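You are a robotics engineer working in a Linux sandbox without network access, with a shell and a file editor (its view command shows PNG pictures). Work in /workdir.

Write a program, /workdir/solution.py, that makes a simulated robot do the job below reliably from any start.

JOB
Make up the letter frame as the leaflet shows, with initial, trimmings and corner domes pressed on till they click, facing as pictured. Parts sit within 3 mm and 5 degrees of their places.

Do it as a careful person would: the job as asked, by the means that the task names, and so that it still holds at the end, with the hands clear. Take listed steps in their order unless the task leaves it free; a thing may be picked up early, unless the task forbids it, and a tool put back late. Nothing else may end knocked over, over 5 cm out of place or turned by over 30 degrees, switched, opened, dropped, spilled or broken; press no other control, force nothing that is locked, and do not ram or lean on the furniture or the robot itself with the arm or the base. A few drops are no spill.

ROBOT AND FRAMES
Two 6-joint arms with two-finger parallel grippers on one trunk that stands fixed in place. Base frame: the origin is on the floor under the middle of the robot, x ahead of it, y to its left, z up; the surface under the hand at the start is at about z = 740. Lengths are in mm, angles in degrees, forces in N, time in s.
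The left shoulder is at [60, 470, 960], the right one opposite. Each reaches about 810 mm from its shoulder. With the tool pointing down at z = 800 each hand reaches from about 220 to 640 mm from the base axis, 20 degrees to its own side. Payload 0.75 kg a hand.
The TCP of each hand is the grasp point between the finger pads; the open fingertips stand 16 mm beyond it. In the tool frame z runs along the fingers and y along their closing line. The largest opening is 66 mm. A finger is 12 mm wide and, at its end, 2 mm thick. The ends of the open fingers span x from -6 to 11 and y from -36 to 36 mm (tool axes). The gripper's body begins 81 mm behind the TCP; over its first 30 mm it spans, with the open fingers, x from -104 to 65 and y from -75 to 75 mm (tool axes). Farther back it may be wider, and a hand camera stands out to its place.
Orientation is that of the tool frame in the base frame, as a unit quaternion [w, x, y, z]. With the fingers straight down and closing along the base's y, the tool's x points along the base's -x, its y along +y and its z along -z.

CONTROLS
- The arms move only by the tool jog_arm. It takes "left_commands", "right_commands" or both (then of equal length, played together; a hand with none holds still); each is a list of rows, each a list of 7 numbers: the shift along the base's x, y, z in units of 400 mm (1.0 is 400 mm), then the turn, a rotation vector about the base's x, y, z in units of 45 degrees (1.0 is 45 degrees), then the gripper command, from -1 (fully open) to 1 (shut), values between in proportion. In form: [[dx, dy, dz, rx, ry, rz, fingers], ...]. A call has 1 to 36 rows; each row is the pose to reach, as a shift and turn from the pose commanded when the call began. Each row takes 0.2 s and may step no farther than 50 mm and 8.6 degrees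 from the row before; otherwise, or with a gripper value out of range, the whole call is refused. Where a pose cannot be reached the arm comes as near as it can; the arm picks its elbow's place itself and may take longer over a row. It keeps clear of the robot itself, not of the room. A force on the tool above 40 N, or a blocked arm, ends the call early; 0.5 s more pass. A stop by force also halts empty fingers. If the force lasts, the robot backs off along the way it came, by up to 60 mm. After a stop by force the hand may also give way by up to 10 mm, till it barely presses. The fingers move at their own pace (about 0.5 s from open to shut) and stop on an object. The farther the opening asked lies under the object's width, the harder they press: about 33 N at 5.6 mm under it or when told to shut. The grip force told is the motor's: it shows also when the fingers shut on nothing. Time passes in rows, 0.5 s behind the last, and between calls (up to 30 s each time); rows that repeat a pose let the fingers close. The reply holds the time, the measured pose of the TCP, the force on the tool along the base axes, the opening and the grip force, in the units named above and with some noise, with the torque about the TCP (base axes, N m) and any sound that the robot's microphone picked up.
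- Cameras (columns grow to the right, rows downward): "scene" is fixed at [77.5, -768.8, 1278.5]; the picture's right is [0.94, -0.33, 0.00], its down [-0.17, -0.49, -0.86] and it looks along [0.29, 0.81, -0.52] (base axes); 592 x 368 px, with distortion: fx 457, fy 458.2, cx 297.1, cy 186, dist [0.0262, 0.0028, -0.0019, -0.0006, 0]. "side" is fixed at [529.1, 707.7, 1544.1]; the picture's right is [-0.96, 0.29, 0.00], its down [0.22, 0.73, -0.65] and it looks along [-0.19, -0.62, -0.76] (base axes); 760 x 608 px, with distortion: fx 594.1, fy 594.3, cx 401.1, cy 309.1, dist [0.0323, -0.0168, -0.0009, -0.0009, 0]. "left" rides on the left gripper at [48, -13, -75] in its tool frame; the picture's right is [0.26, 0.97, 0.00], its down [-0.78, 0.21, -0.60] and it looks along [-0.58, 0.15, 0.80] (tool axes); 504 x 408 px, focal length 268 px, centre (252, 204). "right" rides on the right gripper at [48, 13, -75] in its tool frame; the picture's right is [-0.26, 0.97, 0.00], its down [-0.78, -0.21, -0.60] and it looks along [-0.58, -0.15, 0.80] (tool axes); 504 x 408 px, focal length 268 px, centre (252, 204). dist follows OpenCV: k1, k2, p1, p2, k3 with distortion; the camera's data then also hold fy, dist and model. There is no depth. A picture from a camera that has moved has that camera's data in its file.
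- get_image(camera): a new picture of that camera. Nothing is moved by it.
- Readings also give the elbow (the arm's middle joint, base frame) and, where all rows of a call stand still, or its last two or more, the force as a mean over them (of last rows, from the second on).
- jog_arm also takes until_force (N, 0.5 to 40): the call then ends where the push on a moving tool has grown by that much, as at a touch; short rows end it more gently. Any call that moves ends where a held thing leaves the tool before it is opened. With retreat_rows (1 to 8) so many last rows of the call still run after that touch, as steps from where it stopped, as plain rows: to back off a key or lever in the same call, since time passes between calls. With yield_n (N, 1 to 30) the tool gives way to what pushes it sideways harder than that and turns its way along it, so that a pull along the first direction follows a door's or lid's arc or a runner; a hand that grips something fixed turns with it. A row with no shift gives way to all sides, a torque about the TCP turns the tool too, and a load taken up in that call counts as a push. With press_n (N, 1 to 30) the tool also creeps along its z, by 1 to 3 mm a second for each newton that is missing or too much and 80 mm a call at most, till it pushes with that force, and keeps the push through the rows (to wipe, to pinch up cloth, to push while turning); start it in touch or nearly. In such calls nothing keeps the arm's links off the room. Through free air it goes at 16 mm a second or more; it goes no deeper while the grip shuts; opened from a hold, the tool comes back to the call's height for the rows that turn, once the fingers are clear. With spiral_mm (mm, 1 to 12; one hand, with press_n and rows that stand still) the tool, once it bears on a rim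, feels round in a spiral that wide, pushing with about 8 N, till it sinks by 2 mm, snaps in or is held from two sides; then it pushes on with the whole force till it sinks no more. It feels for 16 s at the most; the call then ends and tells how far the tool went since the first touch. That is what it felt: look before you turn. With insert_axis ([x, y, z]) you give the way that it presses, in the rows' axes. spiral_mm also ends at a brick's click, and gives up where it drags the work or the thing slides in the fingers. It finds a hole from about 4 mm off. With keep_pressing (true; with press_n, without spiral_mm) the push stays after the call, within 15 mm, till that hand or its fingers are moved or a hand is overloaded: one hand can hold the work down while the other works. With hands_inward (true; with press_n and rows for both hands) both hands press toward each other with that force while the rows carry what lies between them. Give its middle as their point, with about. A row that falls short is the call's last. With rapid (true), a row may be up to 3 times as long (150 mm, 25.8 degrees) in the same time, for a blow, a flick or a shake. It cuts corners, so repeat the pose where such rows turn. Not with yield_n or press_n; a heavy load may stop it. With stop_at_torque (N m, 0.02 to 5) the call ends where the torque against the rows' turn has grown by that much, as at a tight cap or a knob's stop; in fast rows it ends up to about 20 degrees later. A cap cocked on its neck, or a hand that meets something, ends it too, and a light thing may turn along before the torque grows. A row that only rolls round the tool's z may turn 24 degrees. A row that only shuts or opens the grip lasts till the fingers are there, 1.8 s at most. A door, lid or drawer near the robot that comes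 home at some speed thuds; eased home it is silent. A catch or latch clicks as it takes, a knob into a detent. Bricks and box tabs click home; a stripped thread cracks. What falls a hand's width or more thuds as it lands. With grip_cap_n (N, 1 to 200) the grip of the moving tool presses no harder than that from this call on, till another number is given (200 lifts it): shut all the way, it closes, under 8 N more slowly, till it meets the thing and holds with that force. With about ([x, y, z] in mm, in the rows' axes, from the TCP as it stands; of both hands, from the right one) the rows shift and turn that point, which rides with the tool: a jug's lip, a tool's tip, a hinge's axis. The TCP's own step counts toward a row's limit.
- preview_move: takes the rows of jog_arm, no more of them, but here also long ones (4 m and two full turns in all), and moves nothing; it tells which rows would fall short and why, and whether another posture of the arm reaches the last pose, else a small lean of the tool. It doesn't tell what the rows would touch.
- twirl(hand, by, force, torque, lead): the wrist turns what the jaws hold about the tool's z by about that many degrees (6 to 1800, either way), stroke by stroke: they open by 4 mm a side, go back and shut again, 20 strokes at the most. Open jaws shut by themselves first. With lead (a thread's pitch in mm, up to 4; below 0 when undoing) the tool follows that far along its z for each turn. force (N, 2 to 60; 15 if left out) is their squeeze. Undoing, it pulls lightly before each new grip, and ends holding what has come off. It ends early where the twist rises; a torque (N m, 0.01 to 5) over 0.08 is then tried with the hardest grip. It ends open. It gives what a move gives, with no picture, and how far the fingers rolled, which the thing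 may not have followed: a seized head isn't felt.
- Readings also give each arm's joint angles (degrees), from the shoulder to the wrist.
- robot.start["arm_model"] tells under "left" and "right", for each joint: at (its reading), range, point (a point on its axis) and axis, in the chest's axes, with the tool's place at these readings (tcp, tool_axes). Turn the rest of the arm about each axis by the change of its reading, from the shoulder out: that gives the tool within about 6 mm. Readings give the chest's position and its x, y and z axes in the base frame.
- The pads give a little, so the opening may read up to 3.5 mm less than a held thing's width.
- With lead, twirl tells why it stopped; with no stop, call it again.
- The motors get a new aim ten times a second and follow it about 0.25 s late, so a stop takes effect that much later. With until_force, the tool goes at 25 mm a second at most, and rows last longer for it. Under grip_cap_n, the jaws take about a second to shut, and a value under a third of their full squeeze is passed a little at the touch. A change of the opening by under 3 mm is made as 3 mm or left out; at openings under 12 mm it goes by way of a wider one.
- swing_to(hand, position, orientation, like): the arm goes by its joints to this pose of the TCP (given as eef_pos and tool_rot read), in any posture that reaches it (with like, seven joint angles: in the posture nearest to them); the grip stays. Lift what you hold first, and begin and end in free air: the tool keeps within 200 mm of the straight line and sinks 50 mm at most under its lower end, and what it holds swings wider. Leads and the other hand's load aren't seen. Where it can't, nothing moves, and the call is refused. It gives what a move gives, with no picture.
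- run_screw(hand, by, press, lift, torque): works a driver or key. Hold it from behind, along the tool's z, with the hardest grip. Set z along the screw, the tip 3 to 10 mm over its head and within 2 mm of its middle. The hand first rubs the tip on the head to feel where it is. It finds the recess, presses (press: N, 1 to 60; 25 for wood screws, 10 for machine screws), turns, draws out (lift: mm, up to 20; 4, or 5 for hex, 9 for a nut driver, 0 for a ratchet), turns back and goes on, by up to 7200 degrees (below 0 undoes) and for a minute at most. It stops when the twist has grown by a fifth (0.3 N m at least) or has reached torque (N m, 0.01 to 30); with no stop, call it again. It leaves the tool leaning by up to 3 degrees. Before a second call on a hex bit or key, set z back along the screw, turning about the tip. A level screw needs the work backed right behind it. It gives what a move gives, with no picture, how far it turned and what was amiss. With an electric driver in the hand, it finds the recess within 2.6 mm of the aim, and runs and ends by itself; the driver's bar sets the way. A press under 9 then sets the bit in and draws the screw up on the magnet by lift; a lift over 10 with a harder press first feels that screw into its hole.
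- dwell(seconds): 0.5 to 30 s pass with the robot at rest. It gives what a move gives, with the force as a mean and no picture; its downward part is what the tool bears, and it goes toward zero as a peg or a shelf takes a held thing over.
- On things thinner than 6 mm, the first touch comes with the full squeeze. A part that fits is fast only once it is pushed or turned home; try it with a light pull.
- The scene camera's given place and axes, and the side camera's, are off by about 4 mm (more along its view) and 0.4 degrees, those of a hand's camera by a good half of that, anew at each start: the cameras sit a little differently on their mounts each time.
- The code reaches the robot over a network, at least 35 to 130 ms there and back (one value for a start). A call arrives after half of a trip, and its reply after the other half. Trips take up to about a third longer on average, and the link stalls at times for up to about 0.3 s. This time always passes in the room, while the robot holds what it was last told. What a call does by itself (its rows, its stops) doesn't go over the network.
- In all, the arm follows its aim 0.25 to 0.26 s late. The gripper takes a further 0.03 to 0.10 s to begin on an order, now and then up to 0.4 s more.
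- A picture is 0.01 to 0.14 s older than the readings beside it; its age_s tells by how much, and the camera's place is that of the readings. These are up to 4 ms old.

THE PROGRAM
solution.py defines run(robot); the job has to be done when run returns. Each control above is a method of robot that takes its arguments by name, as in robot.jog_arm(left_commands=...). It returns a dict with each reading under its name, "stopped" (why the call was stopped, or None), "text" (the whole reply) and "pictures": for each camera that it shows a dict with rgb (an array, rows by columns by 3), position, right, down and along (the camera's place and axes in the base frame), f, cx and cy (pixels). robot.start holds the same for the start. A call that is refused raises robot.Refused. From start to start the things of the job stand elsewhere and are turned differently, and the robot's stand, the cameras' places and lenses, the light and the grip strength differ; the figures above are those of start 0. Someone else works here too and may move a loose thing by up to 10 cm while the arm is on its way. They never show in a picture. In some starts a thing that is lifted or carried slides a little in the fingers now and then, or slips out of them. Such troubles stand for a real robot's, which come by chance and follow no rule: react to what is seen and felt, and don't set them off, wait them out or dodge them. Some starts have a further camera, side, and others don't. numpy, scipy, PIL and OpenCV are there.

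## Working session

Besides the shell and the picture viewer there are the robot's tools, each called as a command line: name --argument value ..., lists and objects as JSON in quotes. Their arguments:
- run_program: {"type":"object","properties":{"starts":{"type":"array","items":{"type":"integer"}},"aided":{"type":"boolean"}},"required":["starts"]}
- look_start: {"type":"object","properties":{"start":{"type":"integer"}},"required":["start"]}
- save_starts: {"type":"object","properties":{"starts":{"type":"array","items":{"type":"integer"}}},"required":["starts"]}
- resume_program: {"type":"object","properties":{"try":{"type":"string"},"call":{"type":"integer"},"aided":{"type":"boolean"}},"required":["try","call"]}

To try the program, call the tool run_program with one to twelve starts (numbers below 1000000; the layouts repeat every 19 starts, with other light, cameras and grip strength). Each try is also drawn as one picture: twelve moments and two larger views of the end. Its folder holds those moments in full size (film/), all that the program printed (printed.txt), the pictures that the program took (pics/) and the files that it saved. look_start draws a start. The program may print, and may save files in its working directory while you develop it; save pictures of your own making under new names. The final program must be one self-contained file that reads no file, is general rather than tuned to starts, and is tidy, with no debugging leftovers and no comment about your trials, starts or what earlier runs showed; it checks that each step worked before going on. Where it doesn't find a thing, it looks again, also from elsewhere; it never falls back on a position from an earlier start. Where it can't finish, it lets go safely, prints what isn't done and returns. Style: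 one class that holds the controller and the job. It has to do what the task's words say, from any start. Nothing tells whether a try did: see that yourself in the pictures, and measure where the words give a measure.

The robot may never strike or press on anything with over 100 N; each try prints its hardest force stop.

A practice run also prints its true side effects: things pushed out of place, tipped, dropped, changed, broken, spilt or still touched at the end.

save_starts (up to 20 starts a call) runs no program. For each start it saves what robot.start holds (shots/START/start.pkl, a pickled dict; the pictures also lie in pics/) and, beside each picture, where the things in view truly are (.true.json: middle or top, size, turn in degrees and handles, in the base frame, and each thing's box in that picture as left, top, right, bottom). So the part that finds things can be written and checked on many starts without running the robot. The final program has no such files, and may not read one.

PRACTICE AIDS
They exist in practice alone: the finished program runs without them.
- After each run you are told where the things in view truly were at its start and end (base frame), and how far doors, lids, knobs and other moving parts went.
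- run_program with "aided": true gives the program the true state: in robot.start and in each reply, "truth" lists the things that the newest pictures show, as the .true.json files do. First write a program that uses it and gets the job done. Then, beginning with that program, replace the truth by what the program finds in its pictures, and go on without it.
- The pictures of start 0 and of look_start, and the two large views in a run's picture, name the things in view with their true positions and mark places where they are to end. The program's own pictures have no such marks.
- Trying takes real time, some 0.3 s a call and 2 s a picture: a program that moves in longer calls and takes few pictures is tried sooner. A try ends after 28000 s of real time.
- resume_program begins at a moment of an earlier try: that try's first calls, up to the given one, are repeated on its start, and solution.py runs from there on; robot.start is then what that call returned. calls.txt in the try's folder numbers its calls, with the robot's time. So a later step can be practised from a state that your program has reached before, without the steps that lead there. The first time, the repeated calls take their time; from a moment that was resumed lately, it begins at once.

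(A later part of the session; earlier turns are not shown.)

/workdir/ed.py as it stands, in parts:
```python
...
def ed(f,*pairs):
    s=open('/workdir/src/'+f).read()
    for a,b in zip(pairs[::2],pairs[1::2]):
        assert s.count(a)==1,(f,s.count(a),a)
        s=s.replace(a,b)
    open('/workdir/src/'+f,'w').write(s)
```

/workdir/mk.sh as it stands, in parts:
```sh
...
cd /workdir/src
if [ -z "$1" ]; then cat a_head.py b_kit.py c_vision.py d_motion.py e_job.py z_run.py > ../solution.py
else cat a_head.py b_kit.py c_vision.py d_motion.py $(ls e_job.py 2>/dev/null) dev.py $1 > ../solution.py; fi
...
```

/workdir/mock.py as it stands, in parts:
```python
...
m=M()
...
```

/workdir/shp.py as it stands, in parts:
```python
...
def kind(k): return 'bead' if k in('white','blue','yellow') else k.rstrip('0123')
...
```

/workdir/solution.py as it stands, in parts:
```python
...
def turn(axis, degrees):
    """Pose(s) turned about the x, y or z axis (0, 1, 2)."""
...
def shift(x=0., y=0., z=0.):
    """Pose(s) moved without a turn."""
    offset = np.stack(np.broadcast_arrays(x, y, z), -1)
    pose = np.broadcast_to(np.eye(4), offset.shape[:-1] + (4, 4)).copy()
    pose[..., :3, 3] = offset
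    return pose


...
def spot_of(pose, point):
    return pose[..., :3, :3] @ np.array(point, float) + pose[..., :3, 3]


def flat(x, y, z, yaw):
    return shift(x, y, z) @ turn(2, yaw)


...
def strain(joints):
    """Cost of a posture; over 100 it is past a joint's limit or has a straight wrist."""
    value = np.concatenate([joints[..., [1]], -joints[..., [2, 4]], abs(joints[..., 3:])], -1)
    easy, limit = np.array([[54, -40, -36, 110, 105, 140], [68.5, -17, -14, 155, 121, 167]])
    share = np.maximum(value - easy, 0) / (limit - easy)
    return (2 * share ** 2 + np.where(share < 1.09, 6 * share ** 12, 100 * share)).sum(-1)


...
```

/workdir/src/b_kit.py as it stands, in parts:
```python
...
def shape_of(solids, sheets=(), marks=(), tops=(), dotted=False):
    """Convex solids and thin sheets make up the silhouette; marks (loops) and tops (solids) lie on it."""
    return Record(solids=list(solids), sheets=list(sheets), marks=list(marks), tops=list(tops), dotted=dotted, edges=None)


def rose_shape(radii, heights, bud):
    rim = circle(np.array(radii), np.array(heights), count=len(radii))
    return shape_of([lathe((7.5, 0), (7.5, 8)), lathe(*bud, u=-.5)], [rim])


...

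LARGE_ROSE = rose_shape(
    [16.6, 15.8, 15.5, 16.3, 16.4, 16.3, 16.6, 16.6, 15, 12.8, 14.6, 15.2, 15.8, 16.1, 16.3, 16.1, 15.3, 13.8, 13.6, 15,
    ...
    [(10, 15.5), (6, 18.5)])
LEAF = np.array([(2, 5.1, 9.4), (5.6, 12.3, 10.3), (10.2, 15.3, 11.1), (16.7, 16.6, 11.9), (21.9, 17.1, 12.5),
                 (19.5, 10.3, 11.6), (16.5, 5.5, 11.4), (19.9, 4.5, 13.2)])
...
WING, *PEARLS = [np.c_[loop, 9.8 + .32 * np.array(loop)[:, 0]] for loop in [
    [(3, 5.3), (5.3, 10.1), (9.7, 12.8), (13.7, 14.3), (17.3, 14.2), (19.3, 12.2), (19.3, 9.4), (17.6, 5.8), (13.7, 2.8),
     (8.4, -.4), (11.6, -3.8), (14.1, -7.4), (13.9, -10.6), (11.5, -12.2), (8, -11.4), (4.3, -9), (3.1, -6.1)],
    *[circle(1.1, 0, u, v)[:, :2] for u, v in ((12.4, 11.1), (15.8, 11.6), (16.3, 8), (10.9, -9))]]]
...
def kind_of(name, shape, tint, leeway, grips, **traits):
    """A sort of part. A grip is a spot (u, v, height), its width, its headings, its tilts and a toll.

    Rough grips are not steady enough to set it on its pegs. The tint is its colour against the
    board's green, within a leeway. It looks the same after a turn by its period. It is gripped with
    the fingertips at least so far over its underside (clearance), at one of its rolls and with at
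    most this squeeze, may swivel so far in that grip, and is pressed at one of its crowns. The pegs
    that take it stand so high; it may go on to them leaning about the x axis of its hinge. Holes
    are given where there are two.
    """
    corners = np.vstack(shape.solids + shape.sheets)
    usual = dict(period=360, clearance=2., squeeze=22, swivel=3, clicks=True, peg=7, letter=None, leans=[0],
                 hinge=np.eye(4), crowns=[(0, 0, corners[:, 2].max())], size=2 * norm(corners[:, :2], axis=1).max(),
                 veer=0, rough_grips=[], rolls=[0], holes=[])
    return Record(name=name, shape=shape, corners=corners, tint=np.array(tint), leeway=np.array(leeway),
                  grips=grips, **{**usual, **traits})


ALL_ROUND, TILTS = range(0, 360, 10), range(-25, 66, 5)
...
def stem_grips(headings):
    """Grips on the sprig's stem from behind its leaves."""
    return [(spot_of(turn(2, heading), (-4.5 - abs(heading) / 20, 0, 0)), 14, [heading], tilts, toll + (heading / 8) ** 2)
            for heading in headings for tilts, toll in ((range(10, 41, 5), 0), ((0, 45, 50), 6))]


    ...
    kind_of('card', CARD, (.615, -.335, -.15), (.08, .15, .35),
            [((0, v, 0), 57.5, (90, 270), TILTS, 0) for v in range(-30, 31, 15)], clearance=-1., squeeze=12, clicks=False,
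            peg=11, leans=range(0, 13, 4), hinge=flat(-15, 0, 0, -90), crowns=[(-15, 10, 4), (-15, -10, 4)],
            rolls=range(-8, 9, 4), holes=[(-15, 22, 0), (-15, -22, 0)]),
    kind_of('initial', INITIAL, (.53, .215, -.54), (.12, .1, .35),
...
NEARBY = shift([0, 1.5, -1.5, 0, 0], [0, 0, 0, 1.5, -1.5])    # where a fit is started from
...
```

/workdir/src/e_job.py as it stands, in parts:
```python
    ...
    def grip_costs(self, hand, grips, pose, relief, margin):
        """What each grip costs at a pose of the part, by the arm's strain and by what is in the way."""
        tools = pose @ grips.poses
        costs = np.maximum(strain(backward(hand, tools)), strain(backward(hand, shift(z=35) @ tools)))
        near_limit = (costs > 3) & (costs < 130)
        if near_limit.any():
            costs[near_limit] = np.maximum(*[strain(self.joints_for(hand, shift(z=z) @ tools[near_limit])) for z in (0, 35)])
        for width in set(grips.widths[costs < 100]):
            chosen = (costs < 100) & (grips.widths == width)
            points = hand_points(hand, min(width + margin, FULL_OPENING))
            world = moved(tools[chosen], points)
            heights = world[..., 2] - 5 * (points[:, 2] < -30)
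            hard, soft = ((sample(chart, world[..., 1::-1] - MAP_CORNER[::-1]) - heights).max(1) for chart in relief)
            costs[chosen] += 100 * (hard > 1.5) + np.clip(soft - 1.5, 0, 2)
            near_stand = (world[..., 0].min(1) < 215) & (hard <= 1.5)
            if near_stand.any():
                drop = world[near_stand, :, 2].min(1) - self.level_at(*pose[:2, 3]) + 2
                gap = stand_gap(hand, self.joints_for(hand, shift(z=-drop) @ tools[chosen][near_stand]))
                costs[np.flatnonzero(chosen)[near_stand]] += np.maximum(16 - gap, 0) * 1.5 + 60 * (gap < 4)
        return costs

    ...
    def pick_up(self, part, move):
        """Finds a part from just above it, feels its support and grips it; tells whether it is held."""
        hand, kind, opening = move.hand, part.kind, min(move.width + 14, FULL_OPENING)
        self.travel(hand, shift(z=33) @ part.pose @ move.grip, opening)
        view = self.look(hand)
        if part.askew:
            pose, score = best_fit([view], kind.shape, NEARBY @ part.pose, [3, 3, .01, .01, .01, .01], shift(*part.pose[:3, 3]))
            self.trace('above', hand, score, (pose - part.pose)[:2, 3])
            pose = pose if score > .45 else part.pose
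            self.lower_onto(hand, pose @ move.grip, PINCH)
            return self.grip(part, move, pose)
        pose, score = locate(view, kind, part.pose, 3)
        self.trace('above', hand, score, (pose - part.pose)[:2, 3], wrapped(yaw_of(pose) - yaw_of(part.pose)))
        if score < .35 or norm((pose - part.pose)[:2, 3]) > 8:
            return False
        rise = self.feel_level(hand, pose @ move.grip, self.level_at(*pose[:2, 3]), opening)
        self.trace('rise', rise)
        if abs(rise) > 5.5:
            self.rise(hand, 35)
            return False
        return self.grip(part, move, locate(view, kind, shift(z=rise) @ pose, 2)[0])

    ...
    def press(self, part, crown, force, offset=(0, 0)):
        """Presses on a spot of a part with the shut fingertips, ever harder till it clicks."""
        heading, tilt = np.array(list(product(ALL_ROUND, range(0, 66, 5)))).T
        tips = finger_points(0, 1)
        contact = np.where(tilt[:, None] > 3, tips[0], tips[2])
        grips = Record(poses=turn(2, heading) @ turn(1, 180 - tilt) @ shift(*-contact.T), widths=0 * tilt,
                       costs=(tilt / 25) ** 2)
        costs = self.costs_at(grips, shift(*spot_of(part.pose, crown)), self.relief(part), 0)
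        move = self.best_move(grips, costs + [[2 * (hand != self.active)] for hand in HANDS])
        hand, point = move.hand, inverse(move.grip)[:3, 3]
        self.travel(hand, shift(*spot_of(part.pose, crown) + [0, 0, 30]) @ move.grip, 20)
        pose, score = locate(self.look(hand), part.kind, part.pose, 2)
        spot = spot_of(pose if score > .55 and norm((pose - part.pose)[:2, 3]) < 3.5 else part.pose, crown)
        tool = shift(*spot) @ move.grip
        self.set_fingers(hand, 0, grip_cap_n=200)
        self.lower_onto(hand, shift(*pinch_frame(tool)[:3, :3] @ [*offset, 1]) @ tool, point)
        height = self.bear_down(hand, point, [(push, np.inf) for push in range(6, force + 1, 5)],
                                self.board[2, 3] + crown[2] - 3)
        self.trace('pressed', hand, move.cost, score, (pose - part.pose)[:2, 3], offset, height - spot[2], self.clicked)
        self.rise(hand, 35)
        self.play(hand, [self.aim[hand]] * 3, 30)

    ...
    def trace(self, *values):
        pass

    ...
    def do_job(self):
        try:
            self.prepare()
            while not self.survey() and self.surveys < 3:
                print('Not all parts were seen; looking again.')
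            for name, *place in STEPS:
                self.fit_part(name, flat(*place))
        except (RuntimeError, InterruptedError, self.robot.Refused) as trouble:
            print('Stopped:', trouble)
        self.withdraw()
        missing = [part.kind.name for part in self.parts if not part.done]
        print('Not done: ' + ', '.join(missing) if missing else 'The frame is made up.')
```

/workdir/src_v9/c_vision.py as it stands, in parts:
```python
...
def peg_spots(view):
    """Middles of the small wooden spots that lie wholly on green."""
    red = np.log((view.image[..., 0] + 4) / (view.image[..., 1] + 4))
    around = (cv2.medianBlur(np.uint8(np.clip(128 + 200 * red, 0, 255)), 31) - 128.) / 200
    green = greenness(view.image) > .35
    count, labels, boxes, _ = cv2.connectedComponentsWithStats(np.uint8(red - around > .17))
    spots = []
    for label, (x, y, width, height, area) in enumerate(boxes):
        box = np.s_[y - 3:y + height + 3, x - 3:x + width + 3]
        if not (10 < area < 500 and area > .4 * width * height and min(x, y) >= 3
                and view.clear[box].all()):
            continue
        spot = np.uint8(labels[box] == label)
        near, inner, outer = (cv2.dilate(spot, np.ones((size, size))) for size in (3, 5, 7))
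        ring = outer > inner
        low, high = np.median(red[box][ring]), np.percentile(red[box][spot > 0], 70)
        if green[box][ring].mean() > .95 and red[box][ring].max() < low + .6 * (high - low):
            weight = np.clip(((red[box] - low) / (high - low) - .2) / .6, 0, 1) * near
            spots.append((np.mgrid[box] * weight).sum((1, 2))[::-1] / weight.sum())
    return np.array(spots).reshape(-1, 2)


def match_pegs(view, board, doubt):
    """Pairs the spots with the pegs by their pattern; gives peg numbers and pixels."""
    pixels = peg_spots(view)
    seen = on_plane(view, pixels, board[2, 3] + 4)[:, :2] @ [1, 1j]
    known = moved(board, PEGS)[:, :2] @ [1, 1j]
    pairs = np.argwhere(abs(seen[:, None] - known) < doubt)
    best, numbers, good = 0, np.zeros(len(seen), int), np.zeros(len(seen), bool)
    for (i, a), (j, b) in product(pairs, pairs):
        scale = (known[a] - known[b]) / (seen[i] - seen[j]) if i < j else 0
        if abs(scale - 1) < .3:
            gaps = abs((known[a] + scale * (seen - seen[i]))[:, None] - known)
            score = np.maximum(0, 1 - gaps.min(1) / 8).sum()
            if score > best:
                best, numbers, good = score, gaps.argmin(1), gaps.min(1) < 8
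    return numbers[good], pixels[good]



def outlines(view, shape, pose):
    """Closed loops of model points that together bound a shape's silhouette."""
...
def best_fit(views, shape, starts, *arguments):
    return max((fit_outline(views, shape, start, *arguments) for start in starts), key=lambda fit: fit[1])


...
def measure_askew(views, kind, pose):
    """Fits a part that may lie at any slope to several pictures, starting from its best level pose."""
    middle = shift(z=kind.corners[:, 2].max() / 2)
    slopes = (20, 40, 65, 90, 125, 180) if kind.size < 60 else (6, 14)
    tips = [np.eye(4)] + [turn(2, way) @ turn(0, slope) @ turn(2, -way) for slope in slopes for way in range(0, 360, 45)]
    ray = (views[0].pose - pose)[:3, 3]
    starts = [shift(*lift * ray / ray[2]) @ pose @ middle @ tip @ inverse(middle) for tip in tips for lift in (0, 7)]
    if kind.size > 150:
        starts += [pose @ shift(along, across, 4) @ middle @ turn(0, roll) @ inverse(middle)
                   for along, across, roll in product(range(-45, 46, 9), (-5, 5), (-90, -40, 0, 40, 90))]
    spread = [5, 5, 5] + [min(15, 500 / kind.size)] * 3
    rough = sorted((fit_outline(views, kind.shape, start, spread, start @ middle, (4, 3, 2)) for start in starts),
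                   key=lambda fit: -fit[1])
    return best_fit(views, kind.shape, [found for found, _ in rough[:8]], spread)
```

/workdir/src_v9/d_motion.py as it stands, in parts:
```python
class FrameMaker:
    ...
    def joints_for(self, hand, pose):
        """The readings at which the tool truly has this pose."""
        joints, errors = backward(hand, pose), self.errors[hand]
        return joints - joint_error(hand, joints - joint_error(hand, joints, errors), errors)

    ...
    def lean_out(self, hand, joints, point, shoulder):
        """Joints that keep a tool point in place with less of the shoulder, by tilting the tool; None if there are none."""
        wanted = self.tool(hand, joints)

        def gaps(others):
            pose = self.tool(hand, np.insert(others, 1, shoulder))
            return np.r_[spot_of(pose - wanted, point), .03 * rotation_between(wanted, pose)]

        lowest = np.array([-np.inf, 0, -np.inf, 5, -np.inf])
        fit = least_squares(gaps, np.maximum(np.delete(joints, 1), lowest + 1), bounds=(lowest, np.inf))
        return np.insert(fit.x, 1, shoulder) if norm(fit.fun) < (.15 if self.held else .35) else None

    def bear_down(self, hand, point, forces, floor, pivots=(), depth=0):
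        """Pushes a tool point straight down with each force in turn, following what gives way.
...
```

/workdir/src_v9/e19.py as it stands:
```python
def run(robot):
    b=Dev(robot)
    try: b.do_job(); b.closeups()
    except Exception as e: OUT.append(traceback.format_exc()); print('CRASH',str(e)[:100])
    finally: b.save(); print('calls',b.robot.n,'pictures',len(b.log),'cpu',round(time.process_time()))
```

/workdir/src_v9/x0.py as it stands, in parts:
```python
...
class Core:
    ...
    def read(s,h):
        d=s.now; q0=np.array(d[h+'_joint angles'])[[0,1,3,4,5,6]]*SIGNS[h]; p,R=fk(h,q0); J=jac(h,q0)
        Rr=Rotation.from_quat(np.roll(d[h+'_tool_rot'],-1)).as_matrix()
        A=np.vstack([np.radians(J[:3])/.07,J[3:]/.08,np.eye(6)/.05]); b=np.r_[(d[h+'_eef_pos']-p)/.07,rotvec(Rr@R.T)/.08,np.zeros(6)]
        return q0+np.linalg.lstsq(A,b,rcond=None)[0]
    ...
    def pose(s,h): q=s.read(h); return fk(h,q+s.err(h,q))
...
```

```bash
cd /workdir; python3 - <<'EOF'
import os,re,textwrap
os.chdir('/workdir')
from ed import ed
s=open('src/b_kit.py').read()
def reflow(m):
    nums=re.sub(r'\s+',' ',m.group(1))
    return textwrap.fill('['+nums+'],',118,initial_indent='    ',subsequent_indent='     ')
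a=s.index('LARGE_ROSE = rose_shape('); b=s.index('LEAF = np.array')
s=s[:a]+re.sub(r'    \[([0-9][0-9., \n]+)\],',reflow,s[a:b])+s[b:]
open('src/b_kit.py','w').write(s)
ed('b_kit.py',
"""    return Record(solids=list(solids), sheets=list(sheets), marks=list(marks), tops=list(tops), dotted=dotted, edges=None)""",
"""    return Record(solids=list(solids), sheets=list(sheets), marks=list(marks), tops=list(tops), dotted=dotted,
                  edges=None)""",
"""    [(3, 5.3), (5.3, 10.1), (9.7, 12.8), (13.7, 14.3), (17.3, 14.2), (19.3, 12.2), (19.3, 9.4), (17.6, 5.8), (13.7, 2.8),
     (8.4, -.4),""", """    [(3, 5.3), (5.3, 10.1), (9.7, 12.8), (13.7, 14.3), (17.3, 14.2), (19.3, 12.2), (19.3, 9.4), (17.6, 5.8),
     (13.7, 2.8), (8.4, -.4),""",
"""    return [(spot_of(turn(2, heading), (-4.5 - abs(heading) / 20, 0, 0)), 14, [heading], tilts, toll + (heading / 8) ** 2)
""", """    return [(spot_of(turn(2, heading), (-4.5 - abs(heading) / 20, 0, 0)), 14, [heading], tilts,
             toll + (heading / 8) ** 2)
""",
"""            [((0, v, 0), 57.5, (90, 270), TILTS, 0) for v in range(-30, 31, 15)], clearance=-1., squeeze=12, clicks=False,
            peg=11, leans=range(0, 13, 4), hinge=flat(-15, 0, 0, -90), crowns=[(-15, 10, 4), (-15, -10, 4)],
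            rolls=range(-8, 9, 4), holes=[(-15, 22, 0), (-15, -22, 0)]),""",
"""            [((0, v, 0), 57.5, (90, 270), TILTS, 0) for v in range(-30, 31, 15)], clearance=-1., squeeze=12,
            clicks=False, peg=11, leans=range(0, 13, 4), hinge=flat(-15, 0, 0, -90), rolls=range(-8, 9, 4),
            crowns=[(-15, 10, 4), (-15, -10, 4)], holes=[(-15, 22, 0), (-15, -22, 0)]),""",
"""    that take it stand so high; it may go on to them leaning about the x axis of its hinge. Holes
    are given where there are two.
""", """    that take it stand so high; it may go on to them leaning about the x axis of its hinge, and then
    turns by a share of that lean (veer) as it rights itself. Holes are given where there are two.
""")
ed('c_vision.py', "    count, labels, boxes, _ = cv2", "    _, labels, boxes, _ = cv2",
"""    tips = [np.eye(4)] + [turn(2, way) @ turn(0, slope) @ turn(2, -way) for slope in slopes for way in range(0, 360, 45)]""",
"""    tips = [np.eye(4)] + [turn(2, way) @ turn(0, slope) @ turn(2, -way)
                          for slope, way in product(slopes, range(0, 360, 45))]""",
"    return numbers[good], pixels[good]\n\n\n\n", "    return numbers[good], pixels[good]\n\n\n")
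ed('d_motion.py', '''"""Joints that keep a tool point in place with less of the shoulder, by tilting the tool; None if there are none."""''',
'''"""Joints that keep a tool point in place with less of the shoulder, by tilting the tool, if there are any."""''')
ed('e_job.py', """            costs[near_limit] = np.maximum(*[strain(self.joints_for(hand, shift(z=z) @ tools[near_limit])) for z in (0, 35)])""",
"""            costs[near_limit] = np.maximum(*[strain(self.joints_for(hand, shift(z=z) @ tools[near_limit]))
                                             for z in (0, 35)])""",
"""            pose, score = best_fit([view], kind.shape, NEARBY @ part.pose, [3, 3, .01, .01, .01, .01], shift(*part.pose[:3, 3]))""",
"""            pose, score = best_fit([view], kind.shape, NEARBY @ part.pose, [3, 3, .01, .01, .01, .01],
                                   shift(*part.pose[:3, 3]))""",
"""        height = self.bear_down(hand, point, [(push, np.inf) for push in range(6, force + 1, 5)],
                                self.board[2, 3] + crown[2] - 3)
        self.trace('pressed', hand, move.cost, score, (pose - part.pose)[:2, 3], offset, height - spot[2], self.clicked)
""", """        self.bear_down(hand, point, [(push, np.inf) for push in range(6, force + 1, 5)],
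                       self.board[2, 3] + crown[2] - 3)
        self.trace('pressed', hand, move.cost, score, (pose - part.pose)[:2, 3], offset, self.clicked)
""",
"        except (RuntimeError, InterruptedError, self.robot.Refused) as trouble:", "        except (RuntimeError, ValueError, InterruptedError, self.robot.Refused) as trouble:")
EOF
./mk.sh; python3 strip.py; wc solution.py; python3 -c "
import importlib.util as u
s=u.spec_from_file_location('s','solution.py'); m=u.module_from_spec(s); s.loader.exec_module(m); print(len(m.STEPS))"; grep -n "trace\|open(\|pickle\|truth" solution.py; head -30 mock.py
```

```text
298 124 (13.7, 2.8), (8.4, -.4), (11.6, -3.8), (14.1, -7.4), (13.9, -10.6), (1
  1846  12601 101411 solution.py
20
644:def traced(view, twin, shape, pose):
814:    """Finds a traced shape again after it may have slid or turned; also gives a score up to 1."""
1528:        edges, between = traced(view, self.look(hand), kind.shape, pose), inverse(self.tool(hand)) @ pose
1539:                           edges=traced(view, self.look(hand), kind.shape, tool @ in_tool))
# exercises the control flow with stubbed vision and a rigid fake arm
import sys,random,plans
src=open('solution.py').read(); exec(src)
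rng=np.random.default_rng(int(sys.argv[2])); P=float(sys.argv[3])
def flaky(pose): return (pose@flat(0,0,0,rng.normal()*1.5), .3 if rng.random()<P else .9)
locate=lambda v,k,p,l: flaky(p); follow=lambda v,s,p,sp,f:(p,.9); traced=lambda v,t,s,p:s; measure=lambda v,k,p: flaky(p)
best_fit=lambda v,s,st,*a: flaky(st[0]); measure_askew=lambda v,k,p:(p@shift(z=3)@turn(0,rng.choice([0,30]) if k.size<60 else 0),.8)
mosaic=lambda *a: Record(grid=np.zeros((3,3,2)),free=np.ones((3,3),np.float32),corner=np.zeros(2),pitch=2.,tints=np.zeros((3,3,3))); best_match=lambda *a:(0,0,0,0)
S=pickle.load(open('shots/0/start.pkl','rb'))
class R:
    start=S; Refused=KeyError
    def dwell(s,**k): return S
class M(Dev):
    def __init__(s):
        s.q={h:backward(h,shift(290,400*SIDE[h],900)@pointing(0,0)) for h in HANDS}; super().__init__(R()); s.now=dict(S); s.floor=None
        b=plans.scene(int(sys.argv[1])); s.board,s.tray,s.right_limit=b.board,b.tray,b.right_limit; s.parts=b.parts
        for p in s.parts: p.kind=KINDS[p.kind.name]
        s.open_view={h:make_view(S['pictures'][h],np.eye(4),CAMERA_MOUNT[h],66) for h in HANDS}
    def readings(s,h): return s.q[h]
    def note(s,r): pass
    def prepare(s): pass
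    def anchored(s,v): return v
    def survey(s,k=None): s.surveys+=1; return True
    def look(s,h): return Record(pose=s.tool(h)@CAMERA_MOUNT[h])
    def swing(s,h,j): s.q[h]=j
    def travel(s,h,pose,opening=None):
        super().travel(h,pose,opening); s.q[h]=s.joints_for(h,pose)
        if s.held and rng.random()<P/2: s.now[h+'_gripper_width']=rng.choice([0,s.held.width]); raise InterruptedError('x')
    def glide(s,h,pose,*a,**k): super().glide(h,pose,*a,**k); s.q[h]=s.joints_for(h,pose)
    def grip(s,part,move,pose): s.w=move.width; return super().grip(part,move,pose)
```

```bash
cd /workdir; python3 - <<'EOF'
import os
os.chdir('/workdir')
from ed import ed
ed('b_kit.py', """     (13.7, 2.8), (8.4, -.4), (11.6, -3.8), (14.1, -7.4), (13.9, -10.6), (11.5, -12.2), (8, -11.4), (4.3, -9), (3.1, -6.1)],""",
"""     (13.7, 2.8), (8.4, -.4), (11.6, -3.8), (14.1, -7.4), (13.9, -10.6), (11.5, -12.2), (8, -11.4), (4.3, -9),
     (3.1, -6.1)],""")
EOF
./mk.sh e19.py; (timeout 500 python3 mock.py 11 2 .15 2>&1 | tail -4 | cut -c1-200) & (timeout 500 python3 mock.py 4 3 .1 2>&1 | tail -4 | cut -c1-200); wait; ./mk.sh; python3 strip.py; cp -r src src_v10; cp solution.py final_v10.py; tail -32 solution.py
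```

```text
x
The frame is made up.
x
The frame is made up.
                print(stop)
                stopped = True
        raise RuntimeError(f'the {name} would not go on')

    def withdraw(self):
        """Puts down what is still held and takes the hand clear."""
        for _ in range(3):
            try:
                if self.held:
                    self.recover()
                if self.active:
                    self.park(self.active)
                return
            except (InterruptedError, self.robot.Refused) as stop:
                print(stop)

    def do_job(self):
        try:
            self.prepare()
            while not self.survey() and self.surveys < 3:
                print('Not all parts were seen; looking again.')
            for name, *place in STEPS:
                self.fit_part(name, flat(*place))
        except (RuntimeError, ValueError, InterruptedError, self.robot.Refused) as trouble:
            print('Stopped:', trouble)
        self.withdraw()
        missing = [part.kind.name for part in self.parts if not part.done]
        print('Not done: ' + ', '.join(missing) if missing else 'The frame is made up.')


def run(robot):
    FrameMaker(robot).do_job()
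```

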